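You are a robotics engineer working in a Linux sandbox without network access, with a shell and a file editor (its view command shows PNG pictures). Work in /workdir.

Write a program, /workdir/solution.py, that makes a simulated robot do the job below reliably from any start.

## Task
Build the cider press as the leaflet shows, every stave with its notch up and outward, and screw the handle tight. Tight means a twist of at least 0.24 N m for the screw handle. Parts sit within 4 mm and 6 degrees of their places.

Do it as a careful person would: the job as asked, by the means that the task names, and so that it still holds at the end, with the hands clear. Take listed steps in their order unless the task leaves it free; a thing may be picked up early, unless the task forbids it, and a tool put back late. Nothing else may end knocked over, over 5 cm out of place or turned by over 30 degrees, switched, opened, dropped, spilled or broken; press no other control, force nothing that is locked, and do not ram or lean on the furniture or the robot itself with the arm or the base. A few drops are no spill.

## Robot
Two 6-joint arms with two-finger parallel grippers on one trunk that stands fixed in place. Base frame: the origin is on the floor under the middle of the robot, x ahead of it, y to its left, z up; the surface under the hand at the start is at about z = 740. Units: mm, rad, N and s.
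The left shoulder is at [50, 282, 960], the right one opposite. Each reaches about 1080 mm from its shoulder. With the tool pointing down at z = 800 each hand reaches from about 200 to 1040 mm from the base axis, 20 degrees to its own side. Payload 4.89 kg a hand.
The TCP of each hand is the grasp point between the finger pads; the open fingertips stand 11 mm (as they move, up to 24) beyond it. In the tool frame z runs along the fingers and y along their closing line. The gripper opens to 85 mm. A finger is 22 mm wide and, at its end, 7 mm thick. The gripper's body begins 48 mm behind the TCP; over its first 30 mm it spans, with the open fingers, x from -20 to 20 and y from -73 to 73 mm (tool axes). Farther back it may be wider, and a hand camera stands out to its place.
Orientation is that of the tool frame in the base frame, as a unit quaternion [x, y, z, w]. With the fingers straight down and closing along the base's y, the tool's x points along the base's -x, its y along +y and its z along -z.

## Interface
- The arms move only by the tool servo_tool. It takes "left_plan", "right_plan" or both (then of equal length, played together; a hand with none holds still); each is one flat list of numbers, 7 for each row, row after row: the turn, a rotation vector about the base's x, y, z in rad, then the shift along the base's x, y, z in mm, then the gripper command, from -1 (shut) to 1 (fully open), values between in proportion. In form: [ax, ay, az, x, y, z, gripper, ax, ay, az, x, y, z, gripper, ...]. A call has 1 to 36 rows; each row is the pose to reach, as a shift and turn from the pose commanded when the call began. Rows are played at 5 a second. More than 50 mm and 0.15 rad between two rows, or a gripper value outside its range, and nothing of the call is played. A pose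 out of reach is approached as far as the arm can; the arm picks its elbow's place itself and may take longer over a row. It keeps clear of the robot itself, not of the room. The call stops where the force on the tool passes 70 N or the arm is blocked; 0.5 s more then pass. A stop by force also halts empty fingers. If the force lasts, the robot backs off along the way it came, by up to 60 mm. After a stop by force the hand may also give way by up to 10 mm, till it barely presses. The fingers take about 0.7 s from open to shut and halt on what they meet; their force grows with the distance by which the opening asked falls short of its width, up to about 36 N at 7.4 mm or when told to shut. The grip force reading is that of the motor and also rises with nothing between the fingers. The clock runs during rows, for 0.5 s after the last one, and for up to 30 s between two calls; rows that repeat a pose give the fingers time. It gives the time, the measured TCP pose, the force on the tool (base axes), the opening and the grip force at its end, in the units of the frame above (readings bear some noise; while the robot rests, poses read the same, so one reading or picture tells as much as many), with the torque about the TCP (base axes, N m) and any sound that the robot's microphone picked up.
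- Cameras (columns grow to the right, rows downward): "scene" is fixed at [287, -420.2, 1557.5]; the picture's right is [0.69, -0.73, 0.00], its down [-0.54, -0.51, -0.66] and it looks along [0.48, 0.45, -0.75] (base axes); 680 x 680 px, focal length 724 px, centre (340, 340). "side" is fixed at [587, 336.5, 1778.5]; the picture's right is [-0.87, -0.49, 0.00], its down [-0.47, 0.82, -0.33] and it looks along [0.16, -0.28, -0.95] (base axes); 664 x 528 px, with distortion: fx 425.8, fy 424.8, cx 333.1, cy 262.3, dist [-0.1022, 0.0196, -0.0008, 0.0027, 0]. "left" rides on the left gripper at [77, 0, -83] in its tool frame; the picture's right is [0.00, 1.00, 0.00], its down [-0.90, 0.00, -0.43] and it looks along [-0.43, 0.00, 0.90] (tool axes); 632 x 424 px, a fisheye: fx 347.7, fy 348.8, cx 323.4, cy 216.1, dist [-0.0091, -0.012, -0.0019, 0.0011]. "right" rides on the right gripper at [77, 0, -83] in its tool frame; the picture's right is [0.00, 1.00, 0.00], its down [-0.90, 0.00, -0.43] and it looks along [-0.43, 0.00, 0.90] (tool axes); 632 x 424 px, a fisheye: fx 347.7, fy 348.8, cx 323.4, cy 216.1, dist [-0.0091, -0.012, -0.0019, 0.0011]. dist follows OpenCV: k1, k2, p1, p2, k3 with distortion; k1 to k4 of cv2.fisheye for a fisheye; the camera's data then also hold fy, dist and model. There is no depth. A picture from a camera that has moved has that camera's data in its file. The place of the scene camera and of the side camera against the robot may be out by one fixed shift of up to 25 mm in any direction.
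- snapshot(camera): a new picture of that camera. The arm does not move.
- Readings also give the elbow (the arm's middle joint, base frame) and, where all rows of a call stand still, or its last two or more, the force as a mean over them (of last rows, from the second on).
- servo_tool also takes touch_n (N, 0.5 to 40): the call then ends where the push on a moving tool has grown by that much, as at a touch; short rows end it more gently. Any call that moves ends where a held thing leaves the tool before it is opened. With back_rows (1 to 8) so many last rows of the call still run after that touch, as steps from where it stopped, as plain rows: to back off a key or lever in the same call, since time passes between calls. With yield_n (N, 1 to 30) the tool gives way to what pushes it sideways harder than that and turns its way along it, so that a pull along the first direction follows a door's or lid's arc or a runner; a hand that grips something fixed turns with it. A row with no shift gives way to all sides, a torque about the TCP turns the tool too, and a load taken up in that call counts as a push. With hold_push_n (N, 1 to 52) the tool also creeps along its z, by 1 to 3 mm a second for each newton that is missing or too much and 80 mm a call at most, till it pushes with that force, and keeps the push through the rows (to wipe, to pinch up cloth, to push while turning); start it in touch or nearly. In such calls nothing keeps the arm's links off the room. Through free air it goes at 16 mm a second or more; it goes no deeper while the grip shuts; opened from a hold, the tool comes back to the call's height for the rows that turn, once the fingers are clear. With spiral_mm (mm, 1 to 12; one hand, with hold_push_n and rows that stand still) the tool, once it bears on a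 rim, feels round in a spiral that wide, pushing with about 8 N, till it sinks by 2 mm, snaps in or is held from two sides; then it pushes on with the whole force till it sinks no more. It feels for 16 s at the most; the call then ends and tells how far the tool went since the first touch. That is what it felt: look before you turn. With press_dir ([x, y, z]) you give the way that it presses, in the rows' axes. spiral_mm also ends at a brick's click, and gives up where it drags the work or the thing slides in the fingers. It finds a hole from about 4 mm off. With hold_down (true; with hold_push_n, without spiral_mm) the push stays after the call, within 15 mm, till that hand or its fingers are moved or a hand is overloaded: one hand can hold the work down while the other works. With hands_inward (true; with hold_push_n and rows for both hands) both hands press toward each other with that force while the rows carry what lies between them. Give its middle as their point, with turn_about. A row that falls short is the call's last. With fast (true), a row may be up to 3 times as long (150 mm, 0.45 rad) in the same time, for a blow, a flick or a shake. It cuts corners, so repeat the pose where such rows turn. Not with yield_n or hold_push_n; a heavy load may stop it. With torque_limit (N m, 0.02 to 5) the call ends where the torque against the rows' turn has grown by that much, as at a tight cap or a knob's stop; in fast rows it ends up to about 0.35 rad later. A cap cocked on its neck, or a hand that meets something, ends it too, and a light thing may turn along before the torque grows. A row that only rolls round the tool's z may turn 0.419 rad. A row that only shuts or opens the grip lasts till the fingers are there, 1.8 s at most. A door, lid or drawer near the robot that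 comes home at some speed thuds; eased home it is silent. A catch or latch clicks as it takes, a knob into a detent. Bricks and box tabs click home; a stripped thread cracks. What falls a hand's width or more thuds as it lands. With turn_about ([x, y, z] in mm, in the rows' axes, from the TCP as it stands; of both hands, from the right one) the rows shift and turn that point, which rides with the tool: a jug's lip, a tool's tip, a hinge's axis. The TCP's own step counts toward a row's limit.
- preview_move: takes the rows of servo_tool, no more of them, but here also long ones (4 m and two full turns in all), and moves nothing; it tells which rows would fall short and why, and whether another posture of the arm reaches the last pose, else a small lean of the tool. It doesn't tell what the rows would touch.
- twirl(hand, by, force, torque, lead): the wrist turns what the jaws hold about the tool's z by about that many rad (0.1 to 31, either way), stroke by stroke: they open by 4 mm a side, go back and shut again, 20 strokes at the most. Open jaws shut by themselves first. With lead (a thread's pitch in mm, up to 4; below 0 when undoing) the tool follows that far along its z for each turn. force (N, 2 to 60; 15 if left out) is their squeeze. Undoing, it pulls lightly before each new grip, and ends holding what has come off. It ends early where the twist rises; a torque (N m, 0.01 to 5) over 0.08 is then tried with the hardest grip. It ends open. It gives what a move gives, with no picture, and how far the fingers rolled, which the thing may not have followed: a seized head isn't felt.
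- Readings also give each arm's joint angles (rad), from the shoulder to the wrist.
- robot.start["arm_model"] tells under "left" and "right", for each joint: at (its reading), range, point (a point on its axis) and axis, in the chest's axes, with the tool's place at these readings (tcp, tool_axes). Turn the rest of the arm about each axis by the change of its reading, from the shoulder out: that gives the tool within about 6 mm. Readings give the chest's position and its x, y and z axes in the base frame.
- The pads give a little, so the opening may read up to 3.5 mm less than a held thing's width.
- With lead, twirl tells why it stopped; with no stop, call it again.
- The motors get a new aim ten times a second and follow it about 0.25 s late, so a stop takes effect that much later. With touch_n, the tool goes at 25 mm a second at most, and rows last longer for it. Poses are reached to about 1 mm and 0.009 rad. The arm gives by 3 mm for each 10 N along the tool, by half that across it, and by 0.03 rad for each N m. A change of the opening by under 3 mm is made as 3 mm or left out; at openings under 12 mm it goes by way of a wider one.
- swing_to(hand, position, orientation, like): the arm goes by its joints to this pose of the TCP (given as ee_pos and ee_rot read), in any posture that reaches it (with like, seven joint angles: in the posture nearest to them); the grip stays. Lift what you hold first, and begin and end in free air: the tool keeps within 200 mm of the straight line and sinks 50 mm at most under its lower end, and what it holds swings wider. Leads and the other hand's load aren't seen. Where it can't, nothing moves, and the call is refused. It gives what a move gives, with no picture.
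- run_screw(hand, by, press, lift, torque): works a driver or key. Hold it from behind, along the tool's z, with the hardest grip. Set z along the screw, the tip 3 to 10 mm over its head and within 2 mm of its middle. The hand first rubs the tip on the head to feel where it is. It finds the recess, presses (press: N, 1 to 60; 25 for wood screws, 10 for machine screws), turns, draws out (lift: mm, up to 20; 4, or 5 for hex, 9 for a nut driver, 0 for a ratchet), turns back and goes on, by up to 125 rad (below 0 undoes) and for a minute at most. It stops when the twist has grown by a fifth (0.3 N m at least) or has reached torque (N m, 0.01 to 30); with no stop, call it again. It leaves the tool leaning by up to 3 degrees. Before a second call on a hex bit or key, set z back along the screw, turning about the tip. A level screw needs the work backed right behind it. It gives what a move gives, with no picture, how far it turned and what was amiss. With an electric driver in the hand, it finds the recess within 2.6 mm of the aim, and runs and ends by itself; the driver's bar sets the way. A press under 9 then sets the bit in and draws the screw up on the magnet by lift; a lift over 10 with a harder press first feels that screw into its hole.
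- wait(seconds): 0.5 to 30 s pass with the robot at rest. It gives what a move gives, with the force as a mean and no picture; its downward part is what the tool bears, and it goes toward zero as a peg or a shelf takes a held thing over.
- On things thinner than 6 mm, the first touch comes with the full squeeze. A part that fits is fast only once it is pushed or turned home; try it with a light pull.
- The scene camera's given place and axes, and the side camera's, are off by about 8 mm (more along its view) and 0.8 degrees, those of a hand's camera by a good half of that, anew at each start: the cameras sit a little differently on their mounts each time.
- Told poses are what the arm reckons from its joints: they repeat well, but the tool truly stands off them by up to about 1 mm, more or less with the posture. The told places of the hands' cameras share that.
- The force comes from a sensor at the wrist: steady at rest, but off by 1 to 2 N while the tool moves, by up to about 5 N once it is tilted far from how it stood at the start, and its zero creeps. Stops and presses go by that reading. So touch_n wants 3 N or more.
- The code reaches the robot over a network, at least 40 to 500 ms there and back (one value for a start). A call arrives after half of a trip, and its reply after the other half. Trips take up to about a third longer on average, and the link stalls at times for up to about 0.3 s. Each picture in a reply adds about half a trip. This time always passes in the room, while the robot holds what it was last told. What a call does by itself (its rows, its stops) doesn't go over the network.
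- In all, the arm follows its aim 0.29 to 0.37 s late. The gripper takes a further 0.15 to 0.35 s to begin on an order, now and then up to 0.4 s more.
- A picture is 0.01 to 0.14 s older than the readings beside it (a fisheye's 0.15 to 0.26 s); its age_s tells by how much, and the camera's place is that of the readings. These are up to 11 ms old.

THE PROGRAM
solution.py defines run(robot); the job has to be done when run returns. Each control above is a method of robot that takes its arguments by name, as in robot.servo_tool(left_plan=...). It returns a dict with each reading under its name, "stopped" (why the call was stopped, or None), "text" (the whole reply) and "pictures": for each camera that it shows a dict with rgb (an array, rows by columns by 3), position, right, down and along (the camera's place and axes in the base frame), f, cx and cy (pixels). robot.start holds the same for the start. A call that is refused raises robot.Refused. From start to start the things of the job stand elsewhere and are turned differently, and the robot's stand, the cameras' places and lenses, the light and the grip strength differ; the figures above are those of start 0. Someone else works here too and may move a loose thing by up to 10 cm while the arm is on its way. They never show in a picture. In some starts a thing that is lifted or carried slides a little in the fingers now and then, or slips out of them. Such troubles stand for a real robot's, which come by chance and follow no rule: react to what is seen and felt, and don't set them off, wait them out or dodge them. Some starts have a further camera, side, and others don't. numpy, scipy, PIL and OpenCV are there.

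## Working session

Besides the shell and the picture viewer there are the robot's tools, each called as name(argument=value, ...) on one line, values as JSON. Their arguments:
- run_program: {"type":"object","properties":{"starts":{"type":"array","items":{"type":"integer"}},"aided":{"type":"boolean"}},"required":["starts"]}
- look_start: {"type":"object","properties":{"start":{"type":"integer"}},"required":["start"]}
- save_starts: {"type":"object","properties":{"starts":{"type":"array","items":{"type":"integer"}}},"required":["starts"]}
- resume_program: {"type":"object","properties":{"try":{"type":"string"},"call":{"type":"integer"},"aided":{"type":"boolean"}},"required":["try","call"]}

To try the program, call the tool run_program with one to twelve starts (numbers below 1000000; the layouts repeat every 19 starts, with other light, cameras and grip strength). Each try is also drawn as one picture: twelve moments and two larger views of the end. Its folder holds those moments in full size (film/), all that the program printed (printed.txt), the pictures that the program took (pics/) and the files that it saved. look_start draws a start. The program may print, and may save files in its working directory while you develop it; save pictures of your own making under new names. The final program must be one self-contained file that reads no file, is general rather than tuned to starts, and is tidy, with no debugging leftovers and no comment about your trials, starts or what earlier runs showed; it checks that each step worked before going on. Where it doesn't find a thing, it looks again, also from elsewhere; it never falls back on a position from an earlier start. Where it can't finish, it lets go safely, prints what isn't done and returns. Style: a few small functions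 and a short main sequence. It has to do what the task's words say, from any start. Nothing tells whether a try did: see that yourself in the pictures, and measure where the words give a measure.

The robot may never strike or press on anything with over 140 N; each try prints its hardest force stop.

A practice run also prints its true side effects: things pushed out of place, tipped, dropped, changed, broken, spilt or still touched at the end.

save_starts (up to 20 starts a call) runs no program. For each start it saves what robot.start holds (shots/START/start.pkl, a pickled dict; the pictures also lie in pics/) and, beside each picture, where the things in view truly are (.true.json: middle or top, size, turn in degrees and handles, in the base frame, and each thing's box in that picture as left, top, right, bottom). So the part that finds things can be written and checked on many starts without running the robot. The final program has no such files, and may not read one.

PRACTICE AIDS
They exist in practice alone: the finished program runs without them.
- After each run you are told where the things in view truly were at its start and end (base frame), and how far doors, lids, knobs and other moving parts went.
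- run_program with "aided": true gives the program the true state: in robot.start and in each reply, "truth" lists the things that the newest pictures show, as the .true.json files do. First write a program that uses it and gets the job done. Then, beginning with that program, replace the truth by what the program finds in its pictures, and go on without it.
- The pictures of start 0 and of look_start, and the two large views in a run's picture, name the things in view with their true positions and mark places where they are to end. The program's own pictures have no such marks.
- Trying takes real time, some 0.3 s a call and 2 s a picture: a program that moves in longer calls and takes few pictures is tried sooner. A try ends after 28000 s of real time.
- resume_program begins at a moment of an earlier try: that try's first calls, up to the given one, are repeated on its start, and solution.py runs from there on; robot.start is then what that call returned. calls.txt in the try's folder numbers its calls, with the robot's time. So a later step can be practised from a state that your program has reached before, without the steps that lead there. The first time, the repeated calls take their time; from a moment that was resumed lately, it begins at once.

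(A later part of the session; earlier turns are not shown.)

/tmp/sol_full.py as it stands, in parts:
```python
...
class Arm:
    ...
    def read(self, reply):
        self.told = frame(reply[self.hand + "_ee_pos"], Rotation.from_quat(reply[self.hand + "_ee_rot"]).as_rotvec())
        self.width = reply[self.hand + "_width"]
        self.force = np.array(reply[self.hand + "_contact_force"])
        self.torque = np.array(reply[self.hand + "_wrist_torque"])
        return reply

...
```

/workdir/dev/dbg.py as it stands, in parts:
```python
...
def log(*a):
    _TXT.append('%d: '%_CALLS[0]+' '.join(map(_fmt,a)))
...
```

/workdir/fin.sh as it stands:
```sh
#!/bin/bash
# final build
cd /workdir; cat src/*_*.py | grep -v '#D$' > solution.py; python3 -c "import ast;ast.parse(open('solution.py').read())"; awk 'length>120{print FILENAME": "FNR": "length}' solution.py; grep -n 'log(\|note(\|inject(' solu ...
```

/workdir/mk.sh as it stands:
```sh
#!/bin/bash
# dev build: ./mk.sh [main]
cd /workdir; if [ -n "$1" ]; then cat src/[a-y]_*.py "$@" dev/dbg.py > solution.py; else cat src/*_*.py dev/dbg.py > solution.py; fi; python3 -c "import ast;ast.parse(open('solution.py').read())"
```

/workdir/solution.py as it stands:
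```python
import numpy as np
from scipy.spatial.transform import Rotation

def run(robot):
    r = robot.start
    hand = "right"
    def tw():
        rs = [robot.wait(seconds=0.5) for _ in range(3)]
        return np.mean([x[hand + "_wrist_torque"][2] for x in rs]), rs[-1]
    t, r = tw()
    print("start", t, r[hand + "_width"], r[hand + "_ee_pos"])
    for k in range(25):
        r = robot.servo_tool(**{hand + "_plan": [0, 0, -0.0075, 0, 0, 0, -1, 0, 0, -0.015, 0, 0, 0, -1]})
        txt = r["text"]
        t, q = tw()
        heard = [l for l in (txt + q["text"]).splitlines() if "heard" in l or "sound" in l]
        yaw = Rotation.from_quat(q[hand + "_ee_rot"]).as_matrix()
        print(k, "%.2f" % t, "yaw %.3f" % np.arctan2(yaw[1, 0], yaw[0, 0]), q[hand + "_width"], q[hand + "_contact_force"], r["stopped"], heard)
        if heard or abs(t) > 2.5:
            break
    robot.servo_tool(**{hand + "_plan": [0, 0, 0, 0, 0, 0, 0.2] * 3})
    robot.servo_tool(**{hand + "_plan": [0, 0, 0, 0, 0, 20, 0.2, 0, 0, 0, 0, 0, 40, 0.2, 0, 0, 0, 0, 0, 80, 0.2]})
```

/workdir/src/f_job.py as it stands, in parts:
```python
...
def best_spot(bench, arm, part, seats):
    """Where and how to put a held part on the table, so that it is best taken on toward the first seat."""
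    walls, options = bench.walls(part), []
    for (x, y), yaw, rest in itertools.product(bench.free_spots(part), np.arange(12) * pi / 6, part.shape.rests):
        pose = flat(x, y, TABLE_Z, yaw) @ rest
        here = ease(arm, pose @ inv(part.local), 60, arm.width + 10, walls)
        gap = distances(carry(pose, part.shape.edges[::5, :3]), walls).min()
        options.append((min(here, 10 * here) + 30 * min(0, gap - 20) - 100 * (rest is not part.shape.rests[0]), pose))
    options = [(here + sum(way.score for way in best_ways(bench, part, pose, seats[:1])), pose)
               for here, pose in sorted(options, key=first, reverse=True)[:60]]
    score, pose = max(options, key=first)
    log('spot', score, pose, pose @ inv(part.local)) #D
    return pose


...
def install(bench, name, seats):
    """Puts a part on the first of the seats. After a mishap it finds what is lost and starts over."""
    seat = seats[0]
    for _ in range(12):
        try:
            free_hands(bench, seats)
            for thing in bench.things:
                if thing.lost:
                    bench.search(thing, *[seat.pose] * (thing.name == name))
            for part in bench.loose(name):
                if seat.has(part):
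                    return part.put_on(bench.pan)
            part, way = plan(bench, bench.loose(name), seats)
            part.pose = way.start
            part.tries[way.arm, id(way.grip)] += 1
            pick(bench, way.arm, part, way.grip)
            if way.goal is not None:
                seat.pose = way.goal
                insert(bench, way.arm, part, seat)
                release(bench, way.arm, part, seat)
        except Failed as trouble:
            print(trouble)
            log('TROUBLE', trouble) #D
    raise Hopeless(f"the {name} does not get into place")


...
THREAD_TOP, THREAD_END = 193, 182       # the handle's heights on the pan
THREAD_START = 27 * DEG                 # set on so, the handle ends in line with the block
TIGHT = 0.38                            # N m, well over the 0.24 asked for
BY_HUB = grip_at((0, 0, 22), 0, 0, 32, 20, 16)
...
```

resume_program(try="runs/029_start130", call=548)

```text
start 130: the program ran to its end; ended at 1235 s after 105 calls; force stops 0; side effects: none; picture: runs/030_start130/film.png
truly, at the start (base frame, mm): cider press pan middle [547.0, 31.0, 840.0], turned 90.0 degrees; basket stave middle [622.0, 423.0, 806.0], turned -178.0 degrees; basket stave middle [624.0, 385.0, 806.0], turned -178.0 degrees; basket stave middle [625.0, 347.0, 806.0], turned -178.0 degrees; basket stave middle [627.0, 309.0, 806.0], turned -178.0 degrees; basket stave middle [628.0, 271.0, 806.0], turned -178.0 degrees; basket stave middle [630.0, 233.0, 806.0], turned -178.0 degrees; basket stave middle [684.0, -198.0, 806.0], turned -172.0 degrees; basket stave middle [690.0, -236.0, 806.0], turned -172.0 degrees; basket stave middle [695.0, -274.0, 806.0], turned -172.0 degrees; basket stave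 middle [701.0, -311.0, 806.0], turned -172.0 degrees; basket stave middle [706.0, -349.0, 806.0], turned -172.0 degrees; basket stave middle [711.0, -386.0, 806.0], turned -172.0 degrees; basket hoop middle [449.0, 308.0, 750.0], turned 140.0 degrees; pressing plate middle [563.0, -233.0, 792.0], turned 2.0 degrees; pressing block middle [574.0, -411.0, 754.0], turned 170.0 degrees
truly, at the end (base frame, mm): cider press pan middle [547.0, 30.0, 840.0], turned 87.0 degrees; basket stave middle [507.0, 85.0, 820.0], turned 116.0 degrees; basket stave middle [594.0, 28.0, 820.0], turned -3.0 degrees; basket stave middle [474.0, 34.0, 820.0], turned 177.0 degrees; basket stave middle [585.0, -2.0, 820.0], turned -33.0 degrees; basket stave middle [480.0, 3.0, 820.0], turned -153.0 degrees; basket stave middle [562.0, -23.0, 820.0], turned -63.0 degrees; basket stave middle [567.0, 82.0, 820.0], turned 57.0 degrees; basket stave middle [501.0, -20.0, 820.0], turned -123.0 degrees; basket stave middle [588.0, 58.0, 820.0], turned 26.0 degrees; basket stave middle [531.0, -30.0, 820.0], turned -93.0 degrees; basket stave middle [538.0, 92.0, 820.0], turned 87.0 degrees; basket stave middle [484.0, 64.0, 820.0], turned 147.0 degrees; basket hoop middle [534.0, 30.0, 866.0], turned 87.0 degrees; pressing plate middle [534.0, 30.0, 832.0], turned 30.0 degrees; pressing block middle [535.0, 30.0, 898.0], turned -95.0 degrees
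start 0.3933333333333333 31.6 [534.1, 30.8, 953.5]
0 0.63 yaw -2.396 31.6 [-0.4, -1.4, -0.4] None []
1 0.65 yaw -2.410 31.6 [-0.8, -0.3, -0.5] None []
2 0.69 yaw -2.427 31.6 [-0.4, -0.3, -0.2] None []
3 0.60 yaw -2.437 31.6 [-0.6, -0.4, -0.4] None []
4 0.89 yaw -2.452 31.6 [-0.1, -1.2, -0.3] None []
5 0.91 yaw -2.466 31.6 [-0.6, -0.7, -0.1] None []
6 0.88 yaw -2.477 31.6 [0.4, -0.3, -0.3] None []
7 0.87 yaw -2.490 31.6 [0.1, -0.5, 0.0] None []
8 0.97 yaw -2.505 31.6 [-0.9, -1.4, -0.1] None []
9 1.11 yaw -2.520 31.6 [-0.4, -1.2, -0.3] None []
10 1.11 yaw -2.536 31.6 [-0.7, -1.8, -0.4] None []
11 1.16 yaw -2.549 31.6 [0.4, 0.0, -0.4] None []
12 1.12 yaw -2.561 31.6 [-0.4, -1.8, -0.6] None []
13 1.13 yaw -2.574 31.6 [-0.7, -1.1, -0.5] None []
14 1.21 yaw -2.587 31.6 [0.2, -0.6, -0.6] None []
15 1.27 yaw -2.605 31.6 [-0.7, -1.8, -0.2] None []
16 1.12 yaw -2.620 31.6 [-1.0, -0.8, -0.6] None []
17 1.37 yaw -2.632 31.6 [-0.4, -0.5, -0.5] None []
18 1.24 yaw -2.646 31.6 [0.0, -0.2, -2.5] None []
19 1.36 yaw -2.659 31.6 [0.4, -0.8, -1.1] None []
20 1.05 yaw -2.684 31.6 [0.1, 0.2, -1.3] None []
21 1.20 yaw -2.694 31.6 [-2.4, -1.4, -3.0] None []
22 1.16 yaw -2.704 31.6 [-3.2, -2.6, -2.4] None []
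23 1.05 yaw -2.729 31.6 [-1.0, 2.9, -2.9] None []
24 1.14 yaw -2.741 31.6 [-0.2, -1.9, -1.7] None []
```

```bash
cd /workdir && python3 - <<'EOF'
import re
p='src/f_job.py'
s=open(p).read()
s=s.replace("TIGHT = 0.38                            # N m, well over the 0.24 asked for",
            "TIGHT = 0.5                             # N m: over the 0.24 asked for by more than the sensor's noise")
s=s.replace("            print(trouble)\n","            print(f\"Trying again, as {trouble}.\")\n")
s=s.replace("""    score, pose = max(options, key=first)
    log('spot', score, pose, pose @ inv(part.local)) #D
    return pose
""","""    log('spot', *max(options, key=first)) #D
    return max(options, key=first)[1]
""")
open(p,'w').write(s)
EOF
./fin.sh; python3 -m pyflakes solution.py 2>&1 | head; ./mk.sh; grep -n "TIGHT =" solution.py; cat dev/dbg.py | head -80
```

```text
523:    return -np.diff(np.log(colours + 8), axis=-1)
1285 solution.py
python3.13: No module named pyflakes
1201:TIGHT = 0.5                             # N m: over the 0.24 asked for by more than the sensor's noise


# ================= development only
import re as _re, pickle as _pk, time as _tm
_LOG=[]; _NOTES=[]; _ARMS={}; _TXT=[]; _CALLS=[0]
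def _fmt(a):
    if isinstance(a,np.ndarray) and a.shape==(4,4): return '[%s|%s]'%(' '.join('%.1f'%x for x in a[:3,3]),' '.join('%.1f'%x for x in turn_of(a)/DEG))
    if isinstance(a,np.ndarray): return '('+' '.join('%.2f'%x for x in a.ravel())+')'
    if isinstance(a,(float,np.floating)): return '%.2f'%a
    return _re.sub(r'stopped in row (\d+).*tool got',r'STOP\1',str(a))
def log(*a):
    _TXT.append('%d: '%_CALLS[0]+' '.join(map(_fmt,a)))
def note(view,bench,thing):
    _NOTES.append((view.n,thing.name,thing.pose.copy(),[(t.name,t.pose.copy()) for t in bench.things if t is not thing and t.local is not None]))
def _look2(self):
    self.read(self.robot.wait(seconds=0.5)); r=self.robot.snapshot(camera=self.hand); pic=r["pictures"][self.hand]
    v=View(pic,self); v.n=len(_LOG); _ARMS[self.hand]=self
    _LOG.append(dict(pic=pic,hand=self.hand,tool=self.pose.copy(),told=self.told.copy(),width=self.width,truth=r.get('truth'),call=_CALLS[0]))
    return v
Arm.look=_look2
class _Count:
    def __init__(s,r): s._r=r; s.start=r.start; s.Refused=r.Refused
    def __getattr__(s,k):
        f=getattr(s._r,k)
        def g(**kw):
            _CALLS[0]+=1
            r=f(**kw)
            if k!='snapshot': _RAW.append((_CALLS[0],k,{a:b for a,b in kw.items() if 'plan' not in a},r.get('text')))
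            return r
        return g
_RAW=[]
def inject(arm,part,grip):
    h=globals().get('INJECT',lambda p,g:None)(part,grip)
    if h:
        log('INJECTED DROP',np.array(h)); side=frame(part.pose[:3,:3]@[h[1],h[2],0]); arm.move(raised(arm.pose,h[0]),side@raised(arm.pose,h[0]),step=8); arm.opening=grip.width+5; arm.play([raised(arm.pose,z) for z in (1,2,3,4,5)]); arm.play([raised(arm.pose,z) for z in (10,20,30)]); arm.grip(0)
        raise Failed('injected drop')
_run=run
def run(robot):
    try: _run(_Count(robot))
    finally:
        if _LOG: _LOG[-1].update(mounts={h:a.mount for h,a in _ARMS.items()},offsets={h:a.offset for h,a in _ARMS.items()})
        _pk.dump(_LOG,open('views.pkl','wb')); _pk.dump(_NOTES,open('notes.pkl','wb'))
        open('log.txt','w').write('\n'.join(_TXT)+'\n'); open('raw.txt','w').write('\n'.join('## %d %s %s\n%s'%r for r in _RAW))
```

run_program(starts=[209,214,218,210,211,212])

```text
start 209: the program ran to its end; ended at 1200 s after 576 calls; force stops 0; side effects: none; picture: runs/031_start209/film.png
truly, at the start (base frame, mm): cider press pan middle [752.0, 99.0, 840.0], turned -85.0 degrees; basket stave middle [878.0, 444.0, 806.0], turned 165.0 degrees; basket stave middle [869.0, 408.0, 806.0], turned 165.0 degrees; basket stave middle [859.0, 371.0, 806.0], turned 165.0 degrees; basket stave middle [849.0, 334.0, 806.0], turned 165.0 degrees; basket stave middle [840.0, 297.0, 806.0], turned 165.0 degrees; basket stave middle [830.0, 260.0, 806.0], turned 165.0 degrees; basket stave middle [834.0, -132.0, 806.0], turned -179.0 degrees; basket stave middle [834.0, -170.0, 806.0], turned -179.0 degrees; basket stave middle [835.0, -208.0, 806.0], turned -179.0 degrees; basket stave middle [835.0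, -246.0, 806.0], turned -179.0 degrees; basket stave middle [835.0, -284.0, 806.0], turned -179.0 degrees; basket stave middle [836.0, -322.0, 806.0], turned -179.0 degrees; basket hoop middle [680.0, 374.0, 750.0], turned 100.0 degrees; pressing plate middle [714.0, -131.0, 792.0], turned -87.0 degrees; pressing block middle [688.0, -355.0, 754.0], turned 21.0 degrees
truly, at the end (base frame, mm): cider press pan middle [752.0, 99.0, 840.0], turned -85.0 degrees; basket stave middle [814.0, 135.0, 820.0], turned 35.0 degrees; basket stave middle [825.0, 106.0, 820.0], turned 5.0 degrees; basket stave middle [790.0, 156.0, 820.0], turned 65.0 degrees; basket stave middle [759.0, 161.0, 820.0], turned 95.0 degrees; basket stave middle [715.0, 66.0, 820.0], turned -146.0 degrees; basket stave middle [799.0, 50.0, 820.0], turned -55.0 degrees; basket stave middle [705.0, 95.0, 820.0], turned -175.0 degrees; basket stave middle [730.0, 150.0, 820.0], turned 125.0 degrees; basket stave middle [710.0, 126.0, 820.0], turned 155.0 degrees; basket stave middle [739.0, 46.0, 820.0], turned -116.0 degrees; basket stave middle [770.0, 40.0, 820.0], turned -87.0 degrees; basket stave middle [819.0, 74.0, 820.0], turned -26.0 degrees; basket hoop middle [765.0, 101.0, 866.0], turned 95.0 degrees; pressing plate middle [764.0, 100.0, 832.0], turned -77.0 degrees; pressing block middle [764.0, 100.0, 898.0], turned 96.0 degrees
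Trying again, as the right arm was stopped: stopped in row 10 (right hand): the held thing left the tool; the commanded pose is now the measured one.
The press is built and its handle is tight.

start 214: the program ran to its end; ended at 1358 s after 577 calls; force stops 0; side effects: none; picture: runs/031_start214/film.png
truly, at the start (base frame, mm): cider press pan middle [407.0, -12.0, 840.0], turned -81.0 degrees; basket stave middle [548.0, 377.0, 806.0], turned 168.0 degrees; basket stave middle [540.0, 340.0, 806.0], turned 168.0 degrees; basket stave middle [532.0, 303.0, 806.0], turned 168.0 degrees; basket stave middle [524.0, 265.0, 806.0], turned 168.0 degrees; basket stave middle [517.0, 228.0, 806.0], turned 168.0 degrees; basket stave middle [509.0, 191.0, 806.0], turned 168.0 degrees; basket stave middle [532.0, -208.0, 806.0], turned -176.0 degrees; basket stave middle [534.0, -246.0, 806.0], turned -176.0 degrees; basket stave middle [537.0, -284.0, 806.0], turned -176.0 degrees; basket stave middle [539.0, -322.0, 806.0], turned -176.0 degrees; basket stave middle [542.0, -360.0, 806.0], turned -176.0 degrees; basket stave middle [544.0, -398.0, 806.0], turned -176.0 degrees; basket hoop middle [328.0, 255.0, 750.0], turned 36.0 degrees; pressing plate middle [410.0, -200.0, 792.0], turned -90.0 degrees; pressing block middle [429.0, -409.0, 754.0], turned 82.0 degrees
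truly, at the end (base frame, mm): cider press pan middle [407.0, -12.0, 840.0], turned -81.0 degrees; basket stave middle [480.0, -1.0, 820.0], turned 9.0 degrees; basket stave middle [458.0, -57.0, 820.0], turned -51.0 degrees; basket stave middle [477.0, -32.0, 820.0], turned -22.0 degrees; basket stave middle [467.0, 28.0, 820.0], turned 38.0 degrees; basket stave middle [441.0, 46.0, 820.0], turned 69.0 degrees; basket stave middle [410.0, 50.0, 820.0], turned 99.0 degrees; basket stave middle [382.0, 37.0, 820.0], turned 129.0 degrees; basket stave middle [364.0, 12.0, 820.0], turned 159.0 degrees; basket stave middle [360.0, -20.0, 820.0], turned -171.0 degrees; basket stave middle [373.0, -48.0, 820.0], turned -141.0 degrees; basket stave middle [398.0, -66.0, 820.0], turned -111.0 degrees; basket stave middle [429.0, -70.0, 820.0], turned -81.0 degrees; basket hoop middle [420.0, -11.0, 866.0], turned 99.0 degrees; pressing plate middle [419.0, -10.0, 832.0], turned -37.0 degrees; pressing block middle [420.0, -11.0, 898.0], turned -81.0 degrees
The press is built and its handle is tight.

start 218: the program ran to its end; ended at 1354 s after 616 calls; force stops 0; side effects: none; picture: runs/031_start218/film.png
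truly, at the start (base frame, mm): cider press pan middle [829.0, 88.0, 840.0], turned 176.0 degrees; basket stave middle [917.0, 438.0, 806.0], turned 155.0 degrees; basket stave middle [901.0, 404.0, 806.0], turned 155.0 degrees; basket stave middle [885.0, 369.0, 806.0], turned 155.0 degrees; basket stave middle [869.0, 335.0, 806.0], turned 155.0 degrees; basket stave middle [853.0, 300.0, 806.0], turned 155.0 degrees; basket stave middle [838.0, 266.0, 806.0], turned 155.0 degrees; basket stave middle [830.0, -93.0, 806.0], turned -177.0 degrees; basket stave middle [831.0, -131.0, 806.0], turned -177.0 degrees; basket stave middle [833.0, -169.0, 806.0], turned -177.0 degrees; basket stave middle [835.0, -207.0, 806.0], turned -177.0 degrees; basket stave middle [837.0, -245.0, 806.0], turned -177.0 degrees; basket stave middle [839.0, -282.0, 806.0], turned -177.0 degrees; basket hoop middle [649.0, 447.0, 750.0], turned -92.0 degrees; pressing plate middle [712.0, -112.0, 792.0], turned -95.0 degrees; pressing block middle [719.0, -296.0, 754.0], turned 56.0 degrees
truly, at the end (base frame, mm): cider press pan middle [829.0, 88.0, 840.0], turned 176.0 degrees; basket stave middle [861.0, 126.0, 820.0], turned 56.0 degrees; basket stave middle [882.0, 103.0, 820.0], turned 26.0 degrees; basket stave middle [832.0, 136.0, 820.0], turned 86.0 degrees; basket stave middle [889.0, 72.0, 820.0], turned -4.0 degrees; basket stave middle [795.0, 25.0, 820.0], turned -124.0 degrees; basket stave middle [773.0, 49.0, 820.0], turned -154.0 degrees; basket stave middle [801.0, 130.0, 820.0], turned 117.0 degrees; basket stave middle [778.0, 109.0, 820.0], turned 146.0 degrees; basket stave middle [768.0, 79.0, 820.0], turned 177.0 degrees; basket stave middle [824.0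, 16.0, 820.0], turned -94.0 degrees; basket stave middle [854.0, 21.0, 820.0], turned -64.0 degrees; basket stave middle [878.0, 41.0, 820.0], turned -34.0 degrees; basket hoop middle [829.0, 76.0, 866.0], turned 176.0 degrees; pressing plate middle [828.0, 76.0, 832.0], turned -80.0 degrees; pressing block middle [827.0, 76.0, 898.0], turned -4.0 degrees
Trying again, as the left arm was stopped: stopped in row 5 (left hand): the held thing left the tool; the commanded pose is now the measured one.
Trying again, as the left arm was stopped: stopped in row 7 (left hand): the held thing left the tool; the commanded pose is now the measured one.
Trying again, as the right arm was stopped: stopped in row 5 (right hand): the held thing left the tool; the commanded pose is now the measured one.
The press is built and its handle is tight.

start 210: the program ran to its end; ended at 1382 s after 618 calls; force stops 0; side effects: none; picture: runs/031_start210/film.png
truly, at the start (base frame, mm): cider press pan middle [475.0, 180.0, 840.0], turned -80.0 degrees; basket stave middle [560.0, 532.0, 806.0], turned -177.0 degrees; basket stave middle [562.0, 494.0, 806.0], turned -177.0 degrees; basket stave middle [564.0, 456.0, 806.0], turned -177.0 degrees; basket stave middle [566.0, 418.0, 806.0], turned -177.0 degrees; basket stave middle [568.0, 380.0, 806.0], turned -177.0 degrees; basket stave middle [569.0, 342.0, 806.0], turned -177.0 degrees; basket stave middle [590.0, -53.0, 806.0], turned 179.0 degrees; basket stave middle [589.0, -91.0, 806.0], turned 179.0 degrees; basket stave middle [589.0, -129.0, 806.0], turned 179.0 degrees; basket stave middle [588.0, -167.0, 806.0], turned 179.0 degrees; basket stave middle [587.0, -205.0, 806.0], turned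 179.0 degrees; basket stave middle [586.0, -243.0, 806.0], turned 179.0 degrees; basket hoop middle [391.0, 421.0, 750.0], turned 11.0 degrees; pressing plate middle [476.0, -62.0, 792.0], turned -172.0 degrees; pressing block middle [792.0, -174.0, 754.0], turned -67.0 degrees
truly, at the end (base frame, mm): cider press pan middle [475.0, 180.0, 840.0], turned -80.0 degrees; basket stave middle [534.0, 221.0, 820.0], turned 40.0 degrees; basket stave middle [526.0, 136.0, 820.0], turned -49.0 degrees; basket stave middle [508.0, 239.0, 820.0], turned 70.0 degrees; basket stave middle [477.0, 242.0, 820.0], turned 100.0 degrees; basket stave middle [449.0, 229.0, 820.0], turned 130.0 degrees; basket stave middle [431.0, 203.0, 820.0], turned 160.0 degrees; basket stave middle [441.0, 143.0, 820.0], turned -140.0 degrees; basket stave middle [428.0, 172.0, 820.0], turned -170.0 degrees; basket stave middle [467.0, 126.0, 820.0], turned -109.0 degrees; basket stave middle [547.0, 192.0, 820.0], turned 10.0 degrees; basket stave middle [544.0, 161.0, 820.0], turned -21.0 degrees; basket stave middle [498.0, 123.0, 820.0], turned -80.0 degrees; basket hoop middle [487.0, 183.0, 866.0], turned -79.0 degrees; pressing plate middle [487.0, 183.0, 832.0], turned -156.0 degrees; pressing block middle [488.0, 182.0, 898.0], turned 101.0 degrees
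Trying again, as the right arm was stopped: stopped in row 5 (right hand): the held thing left the tool; the commanded pose is now the measured one.
Trying again, as the right arm was stopped: stopped in row 19 (right hand): the held thing left the tool; the commanded pose is now the measured one.
The press is built and its handle is tight.

start 211: the program ran to its end; ended at 1185 s after 592 calls; force stops 0; side effects: none; picture: runs/031_start211/film.png
truly, at the start (base frame, mm): cider press pan middle [476.0, -38.0, 840.0], turned 89.0 degrees; basket stave middle [742.0, 351.0, 806.0], turned -179.0 degrees; basket stave middle [742.0, 313.0, 806.0], turned -179.0 degrees; basket stave middle [742.0, 275.0, 806.0], turned -179.0 degrees; basket stave middle [743.0, 237.0, 806.0], turned -179.0 degrees; basket stave middle [743.0, 199.0, 806.0], turned -179.0 degrees; basket stave middle [743.0, 161.0, 806.0], turned -179.0 degrees; basket stave middle [758.0, -146.0, 806.0], turned 174.0 degrees; basket stave middle [754.0, -184.0, 806.0], turned 174.0 degrees; basket stave middle [750.0, -221.0, 806.0], turned 174.0 degrees; basket stave middle [746.0, -259.0, 806.0], turned 174.0 degrees; basket stave middle [742.0, -297.0, 806.0], turned 174.0 degrees; basket stave middle [738.0, -335.0, 806.0], turned 174.0 degrees; basket hoop middle [531.0, 242.0, 750.0], turned -146.0 degrees; pressing plate middle [453.0, -227.0, 792.0], turned -77.0 degrees; pressing block middle [562.0, -513.0, 754.0], turned -106.0 degrees
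truly, at the end (base frame, mm): cider press pan middle [476.0, -38.0, 840.0], turned 89.0 degrees; basket stave middle [524.0, -39.0, 820.0], turned -1.0 degrees; basket stave middle [462.0, -98.0, 820.0], turned -91.0 degrees; basket stave middle [516.0, -69.0, 820.0], turned -31.0 degrees; basket stave middle [493.0, -91.0, 820.0], turned -61.0 degrees; basket stave middle [517.0, -8.0, 820.0], turned 29.0 degrees; basket stave middle [432.0, -89.0, 820.0], turned -121.0 degrees; basket stave middle [434.0, 15.0, 820.0], turned 119.0 degrees; basket stave middle [412.0, -7.0, 820.0], turned 150.0 degrees; basket stave middle [403.0, -37.0, 820.0], turned 180.0 degrees; basket stave middle [495.0, 14.0, 820.0], turned 59.0 degrees; basket stave middle [411.0, -67.0, 820.0], turned -150.0 degrees; basket stave middle [464.0, 23.0, 820.0], turned 89.0 degrees; basket hoop middle [463.0, -37.0, 866.0], turned -91.0 degrees; pressing plate middle [463.0, -38.0, 832.0], turned -34.0 degrees; pressing block middle [463.0, -38.0, 898.0], turned 88.0 degrees
The press is built and its handle is tight.

start 212: the program ran to its end; ended at 1276 s after 582 calls; force stops 0; side effects: none; picture: runs/031_start212/film.png
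truly, at the start (base frame, mm): cider press pan middle [533.0, 58.0, 840.0], turned -108.0 degrees; basket stave middle [570.0, 434.0, 806.0], turned -164.0 degrees; basket stave middle [580.0, 398.0, 806.0], turned -164.0 degrees; basket stave middle [591.0, 361.0, 806.0], turned -164.0 degrees; basket stave middle [602.0, 325.0, 806.0], turned -164.0 degrees; basket stave middle [612.0, 288.0, 806.0], turned -164.0 degrees; basket stave middle [623.0, 252.0, 806.0], turned -164.0 degrees; basket stave middle [631.0, -144.0, 806.0], turned 175.0 degrees; basket stave middle [627.0, -182.0, 806.0], turned 175.0 degrees; basket stave middle [624.0, -220.0, 806.0], turned 175.0 degrees; basket stave middle [620.0, -258.0, 806.0], turned 175.0 degrees; basket stave middle [617.0, -296.0, 806.0], turned 175.0 degrees; basket stave middle [613.0, -333.0, 806.0], turned 175.0 degrees; basket hoop middle [385.0, 350.0, 750.0], turned -4.0 degrees; pressing plate middle [477.0, -160.0, 792.0], turned -102.0 degrees; pressing block middle [450.0, -373.0, 754.0], turned 68.0 degrees
truly, at the end (base frame, mm): cider press pan middle [533.0, 58.0, 840.0], turned -108.0 degrees; basket stave middle [603.0, 35.0, 820.0], turned -18.0 degrees; basket stave middle [558.0, -5.0, 820.0], turned -78.0 degrees; basket stave middle [604.0, 67.0, 820.0], turned 12.0 degrees; basket stave middle [586.0, 9.0, 820.0], turned -48.0 degrees; basket stave middle [590.0, 94.0, 820.0], turned 42.0 degrees; basket stave middle [563.0, 111.0, 820.0], turned 72.0 degrees; basket stave middle [532.0, 112.0, 820.0], turned 102.0 degrees; basket stave middle [505.0, 98.0, 820.0], turned 132.0 degrees; basket stave middle [487.0, 72.0, 820.0], turned 162.0 degrees; basket stave middle [486.0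, 41.0, 820.0], turned -168.0 degrees; basket stave middle [500.0, 13.0, 820.0], turned -137.0 degrees; basket stave middle [527.0, -4.0, 820.0], turned -108.0 degrees; basket hoop middle [545.0, 53.0, 866.0], turned -108.0 degrees; pressing plate middle [545.0, 53.0, 832.0], turned -88.0 degrees; pressing block middle [545.0, 53.0, 898.0], turned 74.0 degrees
Trying again, as the plate is not where it was.
Trying again, as the hoop is not where it was.
The press is built and its handle is tight.
```

```bash
cd /workdir; for r in runs/031_*; do echo $r; grep -E "twist|handle \[|sits (washer|handle)|MISS|TROUBLE" $r/log.txt | cut -c1-110 | awk '/twist/{printf "%s ",$3; t=1; next} {if(t){print ""; t=0}; print}'; grep -c -i "crack" $r/raw.txt; done
```

```text
runs/031_start209
70: find handle [608.6 -258.2 739.1|0.0 0.0 170.0] 0.77 1105 0.71
80: TROUBLE the right arm was stopped: stopped in row 10 (right hand): the held thing left the tool; the comma
450: MISS
458: MISS
494: sits washer [-0.3 -0.4 -0.0|0.1 0.3 0.0]
516: sits handle [-0.5 0.3 0.2|-0.3 0.2 -1.2]
521: handle [-0.0 0.0 193.0|0.0 0.0 26.4]
529: handle [-0.0 0.0 182.0|0.0 0.0 1.1]
0.12 0.08 0.01 -0.05 -0.03 -0.10 0.04 0.38 0.54 
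575: handle [-0.0 0.0 182.0|0.0 0.0 178.8]
0
runs/031_start210
70: find handle [317.9 -20.5 740.0|0.0 0.0 113.9] 0.64 592 0.54
462: TROUBLE the right arm was stopped: stopped in row 5 (right hand): the held thing left the tool; the comma
486: TROUBLE the right arm was stopped: stopped in row 19 (right hand): the held thing left the tool; the comm
522: sits washer [-0.2 -0.0 -0.2|-0.3 0.3 -0.0]
543: sits handle [0.2 0.6 -0.2|-0.1 0.1 0.3]
547: handle [0.0 0.0 194.0|0.0 0.0 27.5]
555: handle [0.0 0.0 183.0|0.0 0.0 6.9]
0.09 0.09 -0.01 0.06 -0.01 0.11 0.22 0.32 0.40 0.41 0.43 0.48 0.53 
617: handle [0.0 0.0 183.0|0.0 0.0 174.2]
0
runs/031_start211
83: find handle [444.3 -372.0 737.2|0.0 0.0 82.7] 0.71 559 0.60
304: MISS
314: MISS
506: sits washer [0.3 0.5 0.2|-0.2 0.0 -0.0]
529: sits handle [-0.0 0.6 0.5|0.2 0.0 0.1]
533: handle [0.0 -0.0 193.0|0.0 0.0 26.4]
541: handle [0.0 -0.0 184.0|0.0 0.0 -0.0]
0.18 0.19 0.14 -0.03 0.05 0.01 -0.01 0.12 0.50 0.59 
591: handle [0.0 -0.0 183.0|0.0 0.0 174.2]
0
runs/031_start212
70: find handle [353.1 -299.2 741.0|0.0 0.0 74.4] 0.79 662 0.69
76: TROUBLE the plate is not where it was
418: TROUBLE the hoop is not where it was
502: sits washer [0.6 -0.1 0.0|0.1 -0.2 -0.0]
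523: sits handle [0.2 -0.6 0.0|-0.2 -0.1 1.7]
527: handle [-0.0 0.0 194.0|0.0 0.0 28.6]
535: handle [-0.0 0.0 183.0|0.0 0.0 3.4]
0.12 0.03 0.12 0.11 0.04 -0.01 0.17 0.43 0.50 
581: handle [-0.0 0.0 184.0|0.0 0.0 0.0]
0
runs/031_start214
70: find handle [278.9 -296.2 736.1|0.0 0.0 12.7] 0.81 597 0.69
493: sits washer [0.4 -0.3 0.0|-0.0 -0.0 0.0]
514: sits handle [0.4 1.1 0.3|-0.5 0.3 0.7]
518: handle [0.0 0.0 194.0|0.0 0.0 26.4]
526: handle [0.0 0.0 185.0|0.0 0.0 1.1]
0.16 0.14 0.18 0.09 -0.14 -0.05 0.15 0.47 0.50 0.52 
576: handle [0.0 0.0 185.0|0.0 0.0 174.2]
0
runs/031_start218
70: find handle [589.4 -158.0 738.7|0.0 0.0 107.4] 0.74 1247 0.69
397: TROUBLE the left arm was stopped: stopped in row 5 (left hand): the held thing left the tool; the command
469: TROUBLE the left arm was stopped: stopped in row 7 (left hand): the held thing left the tool; the command
504: sits washer [0.1 0.5 0.4|0.1 -0.3 -0.0]
514: TROUBLE the right arm was stopped: stopped in row 5 (right hand): the held thing left the tool; the comma
528: find handle [590.2 -158.1 739.7|-0.8 -0.4 107.7] 0.73 797 0.64
548: sits handle [0.6 -0.3 0.1|-0.3 0.1 -0.3]
553: handle [0.0 0.0 193.0|0.0 0.0 27.5]
561: handle [0.0 0.0 183.0|0.0 0.0 4.6]
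0.06 0.05 0.10 0.10 0.06 -0.09 0.04 0.37 0.39 0.48 0.55 
615: handle [0.0 0.0 182.0|0.0 0.0 177.6]
0
```

View /workdir/runs/031_start218/film.png

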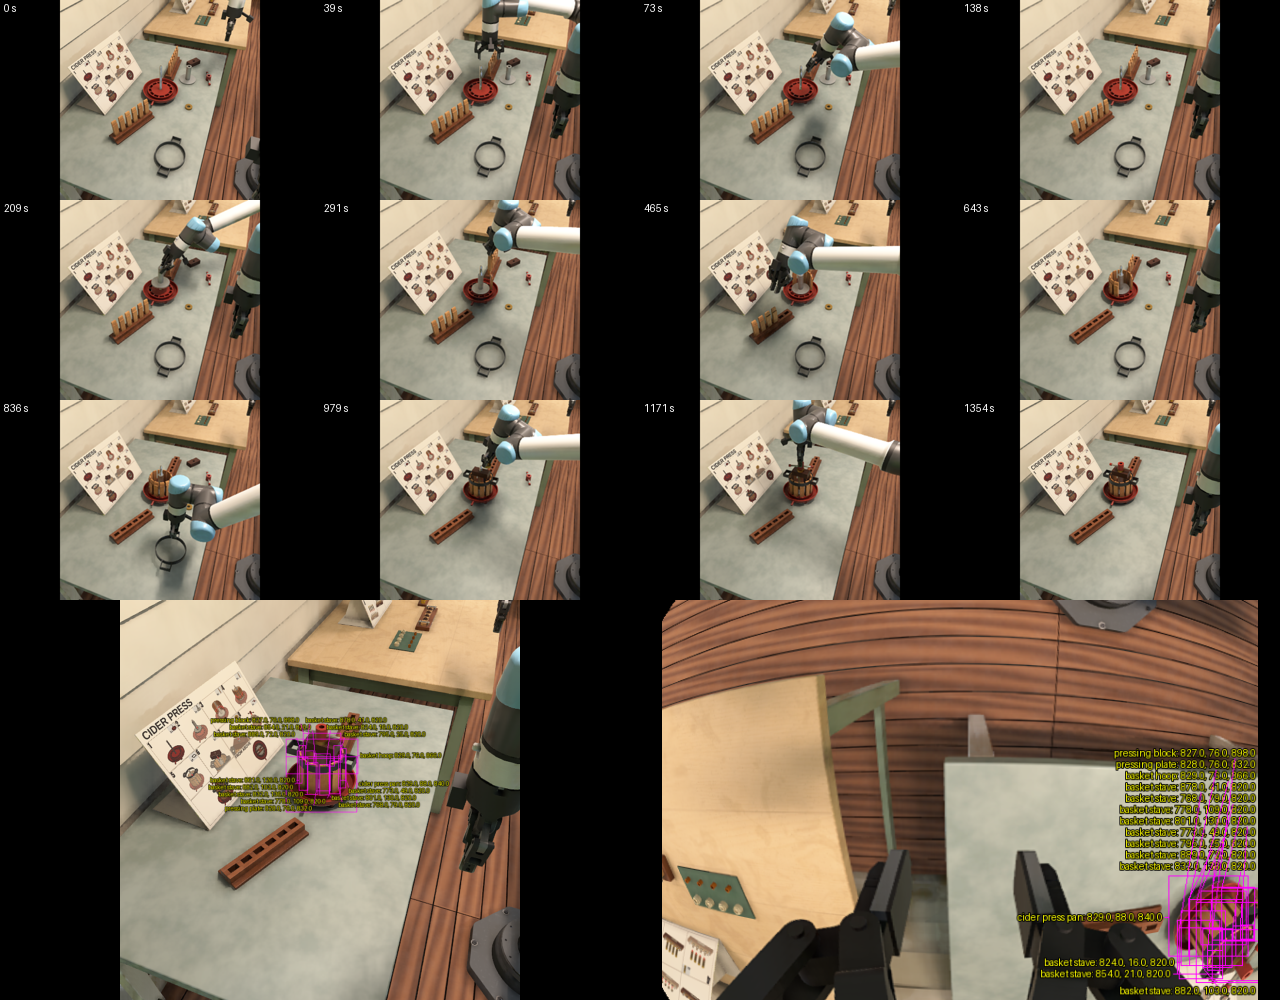

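```bash
cd /workdir && awk -F: '$1>=432 && $1<=476' runs/031_start209/log.txt | cut -c1-170; echo; awk -F: '$1>=286 && $1<=330' runs/031_start211/log.txt | cut -c1-170
```

```text
435:   see block 97 [1.2 1.4 0.0|0.0 0.0 -0.2] 0.84 115
438:   see block 98 [0.4 0.1 0.0|0.0 0.0 -0.1] 0.82 115
439: down [-0.1 -0.1 -0.1|-0.5 0.0 0.2] (0.30 -0.20 -0.40)
440: shut 44.10 (0.40 -0.20 -0.40)
441: lifted 44.10 (0.30 -0.20 -2.00)
444:   held block 99 [-0.6 0.8 0.5|-0.2 -0.2 0.0] 0.73 99   alt 0.69
444:   see pan 99 [-0.0 -0.8 0.1|0.0 0.0 -0.0] 0.87 208
446: lower 60.43 (-0.90 -0.20 -0.80) (-0.01 -0.10 -0.06)
448: over (0, 0) [-0.3 -0.1 60.8|0.0 -0.3 0.2] (-0.60 0.40 -1.10)
449: lower 52.72 (-1.30 0.80 0.60) (-0.01 -0.08 -0.08)
450: lower 52.65 (-2.20 3.30 5.00) (0.17 0.02 -0.05)
450: MISS
454:   held block 100 [0.0 -0.0 -0.0|0.0 -0.2 -0.0] 0.71 99   alt 0.73
454:   see pan 100 [0.0 0.5 -0.1|0.0 0.0 0.0] 0.84 218
456: lower 60.77 (0.10 -0.10 -1.00) (0.02 0.01 0.00)
456: over (0, 0) [0.3 -0.1 60.8|-0.0 0.0 -0.2] (0.10 -0.10 -1.00)
457: lower 53.19 (-2.30 1.40 0.70) (0.06 -0.01 -0.04)
458: lower 53.03 (-2.40 3.10 5.60) (0.18 0.02 -0.05)
458: MISS
462:   held block 101 [0.0 -0.1 -0.2|0.4 -0.6 -0.0] 0.70 99   alt 0.72
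462:   see pan 101 [-0.4 -0.1 0.2|0.0 0.0 -0.0] 0.91 210
464: lower 60.28 (-0.60 0.20 -0.70) (-0.03 -0.09 -0.04)
465: over (0, 1.2) [0.1 1.1 60.0|-0.1 -0.3 0.2] (0.00 0.50 -1.20)
466: lower 52.76 (0.10 2.20 3.30) (0.06 -0.07 -0.04)
467: lower 47.86 (0.60 4.20 -0.20) (0.09 -0.14 -0.06)
468: lower -0.31 (1.30 4.60 0.50) (0.01 -0.15 -0.07)
469: lower -0.41 (-1.50 4.80 3.80) (-0.02 -0.12 -0.05)
473:   see pan 102 [0.3 -0.3 0.3|0.0 0.0 -0.0] 0.85 126
473:   see block 102 [0.7 0.8 -1.0|-0.7 -0.2 0.1] 0.76 85
473: sits block [1.0 0.5 -1.4|-0.7 -0.2 0.1]
473: == washer 11 right 61.02 direct [615.0 -80.4 740.0|0.0 0.0 15.0] [-3.6 0.0 26.6|0.0 160.0 0.0]
476:   see washer 103 [1.1 0.9 0.0|0.0 0.0 0.0] 0.85 100

288:   see rack 65 [-0.1 0.1 0.0|0.0 0.0 0.0] 1.00 100
288:   see stave 65 [0.1 -1.9 0.0|0.0 0.0 0.0] 0.91 116
291:   see rack 66 [-0.1 -0.3 0.0|0.0 0.0 0.0] 0.83 90
291:   see stave 66 [0.0 -0.5 0.0|0.0 0.0 -0.0] 0.92 111
292: down [0.7 -0.1 -0.2|0.1 0.1 0.0] (-0.40 -0.60 -0.10)
293: shut 7.90 (-0.50 -0.90 0.20)
294: lifted 7.90 (-0.40 -0.70 -0.80)
298:   held stave 67 [0.2 0.5 0.4|0.3 0.2 0.1] 0.88 90   alt 0.88
298:   see pan 67 [0.2 -0.6 -0.2|0.0 0.0 0.2] 0.78 156
300: lower 19.62 (-0.70 -0.20 -0.10) (0.01 -0.08 0.04)
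302:   see pan 68 [0.1 -0.2 0.1|0.0 0.0 0.2] 0.64 213
302: over (0, 0) [0.1 0.4 19.6|0.3 0.0 -0.4] (-0.60 0.00 -0.20)
303: lower 13.87 (-0.70 -0.70 1.00) (0.00 -0.02 0.02)
304: lower 13.68 (-1.10 -1.00 0.50) (0.00 -0.02 0.03)
304: MISS
308:   held stave 69 [0.2 0.3 0.2|-0.3 -0.1 0.2] 0.89 91   alt 0.87
308:   see pan 69 [0.3 -0.0 -0.1|0.0 0.0 0.0] 0.77 150
310: lower 19.89 (-0.50 -0.20 -0.10) (0.00 -0.03 0.02)
312:   see pan 70 [-0.5 0.4 0.1|0.0 0.0 -0.1] 0.58 211
312: over (0, 0) [0.2 0.2 19.8|0.0 0.3 0.0] (-0.70 -0.10 0.00)
313: lower 14.12 (-1.40 -1.30 0.90) (-0.17 0.03 0.05)
314: lower 14.03 (-1.60 -1.50 1.00) (-0.14 0.00 0.04)
314: MISS
318:   held stave 71 [0.1 0.2 0.2|-0.1 -0.1 0.2] 0.88 93   alt 0.88
318:   see pan 71 [0.3 -0.4 -0.1|0.0 0.0 0.2] 0.75 157
320: lower 20.59 (-0.70 -0.20 -0.30) (0.02 -0.07 0.04)
322:   see pan 72 [-0.2 0.2 0.2|0.0 0.0 -0.0] 0.63 212
323: over (0, 1.2) [-0.1 1.4 20.5|-0.0 0.2 0.0] (-0.70 -0.20 -0.40)
324: lower 13.57 (-1.20 -1.40 -0.70) (-0.19 0.09 0.01)
325: lower 10.81 (-2.00 -2.70 0.60) (-0.30 0.17 0.02)
326: lower 0.69 (-1.50 -1.90 0.90) (-0.13 0.01 0.04)
327: lower 0.87 (-1.20 -1.90 1.10) (-0.13 0.02 0.02)
```

```bash
cd /workdir && sed -i 's/^THREAD_START = 27 \* DEG /THREAD_START = 30 * DEG /' src/f_job.py && ./fin.sh && grep -n "THREAD_START =" solution.py && cp solution.py final_a.py && grep -n "open(\|pickle\|truth\|#D" solution.py
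```

```text
523:    return -np.diff(np.log(colours + 8), axis=-1)
1285 solution.py
1179:THREAD_START = 30 * DEG                 # set on so, the handle ends in line with the block
```

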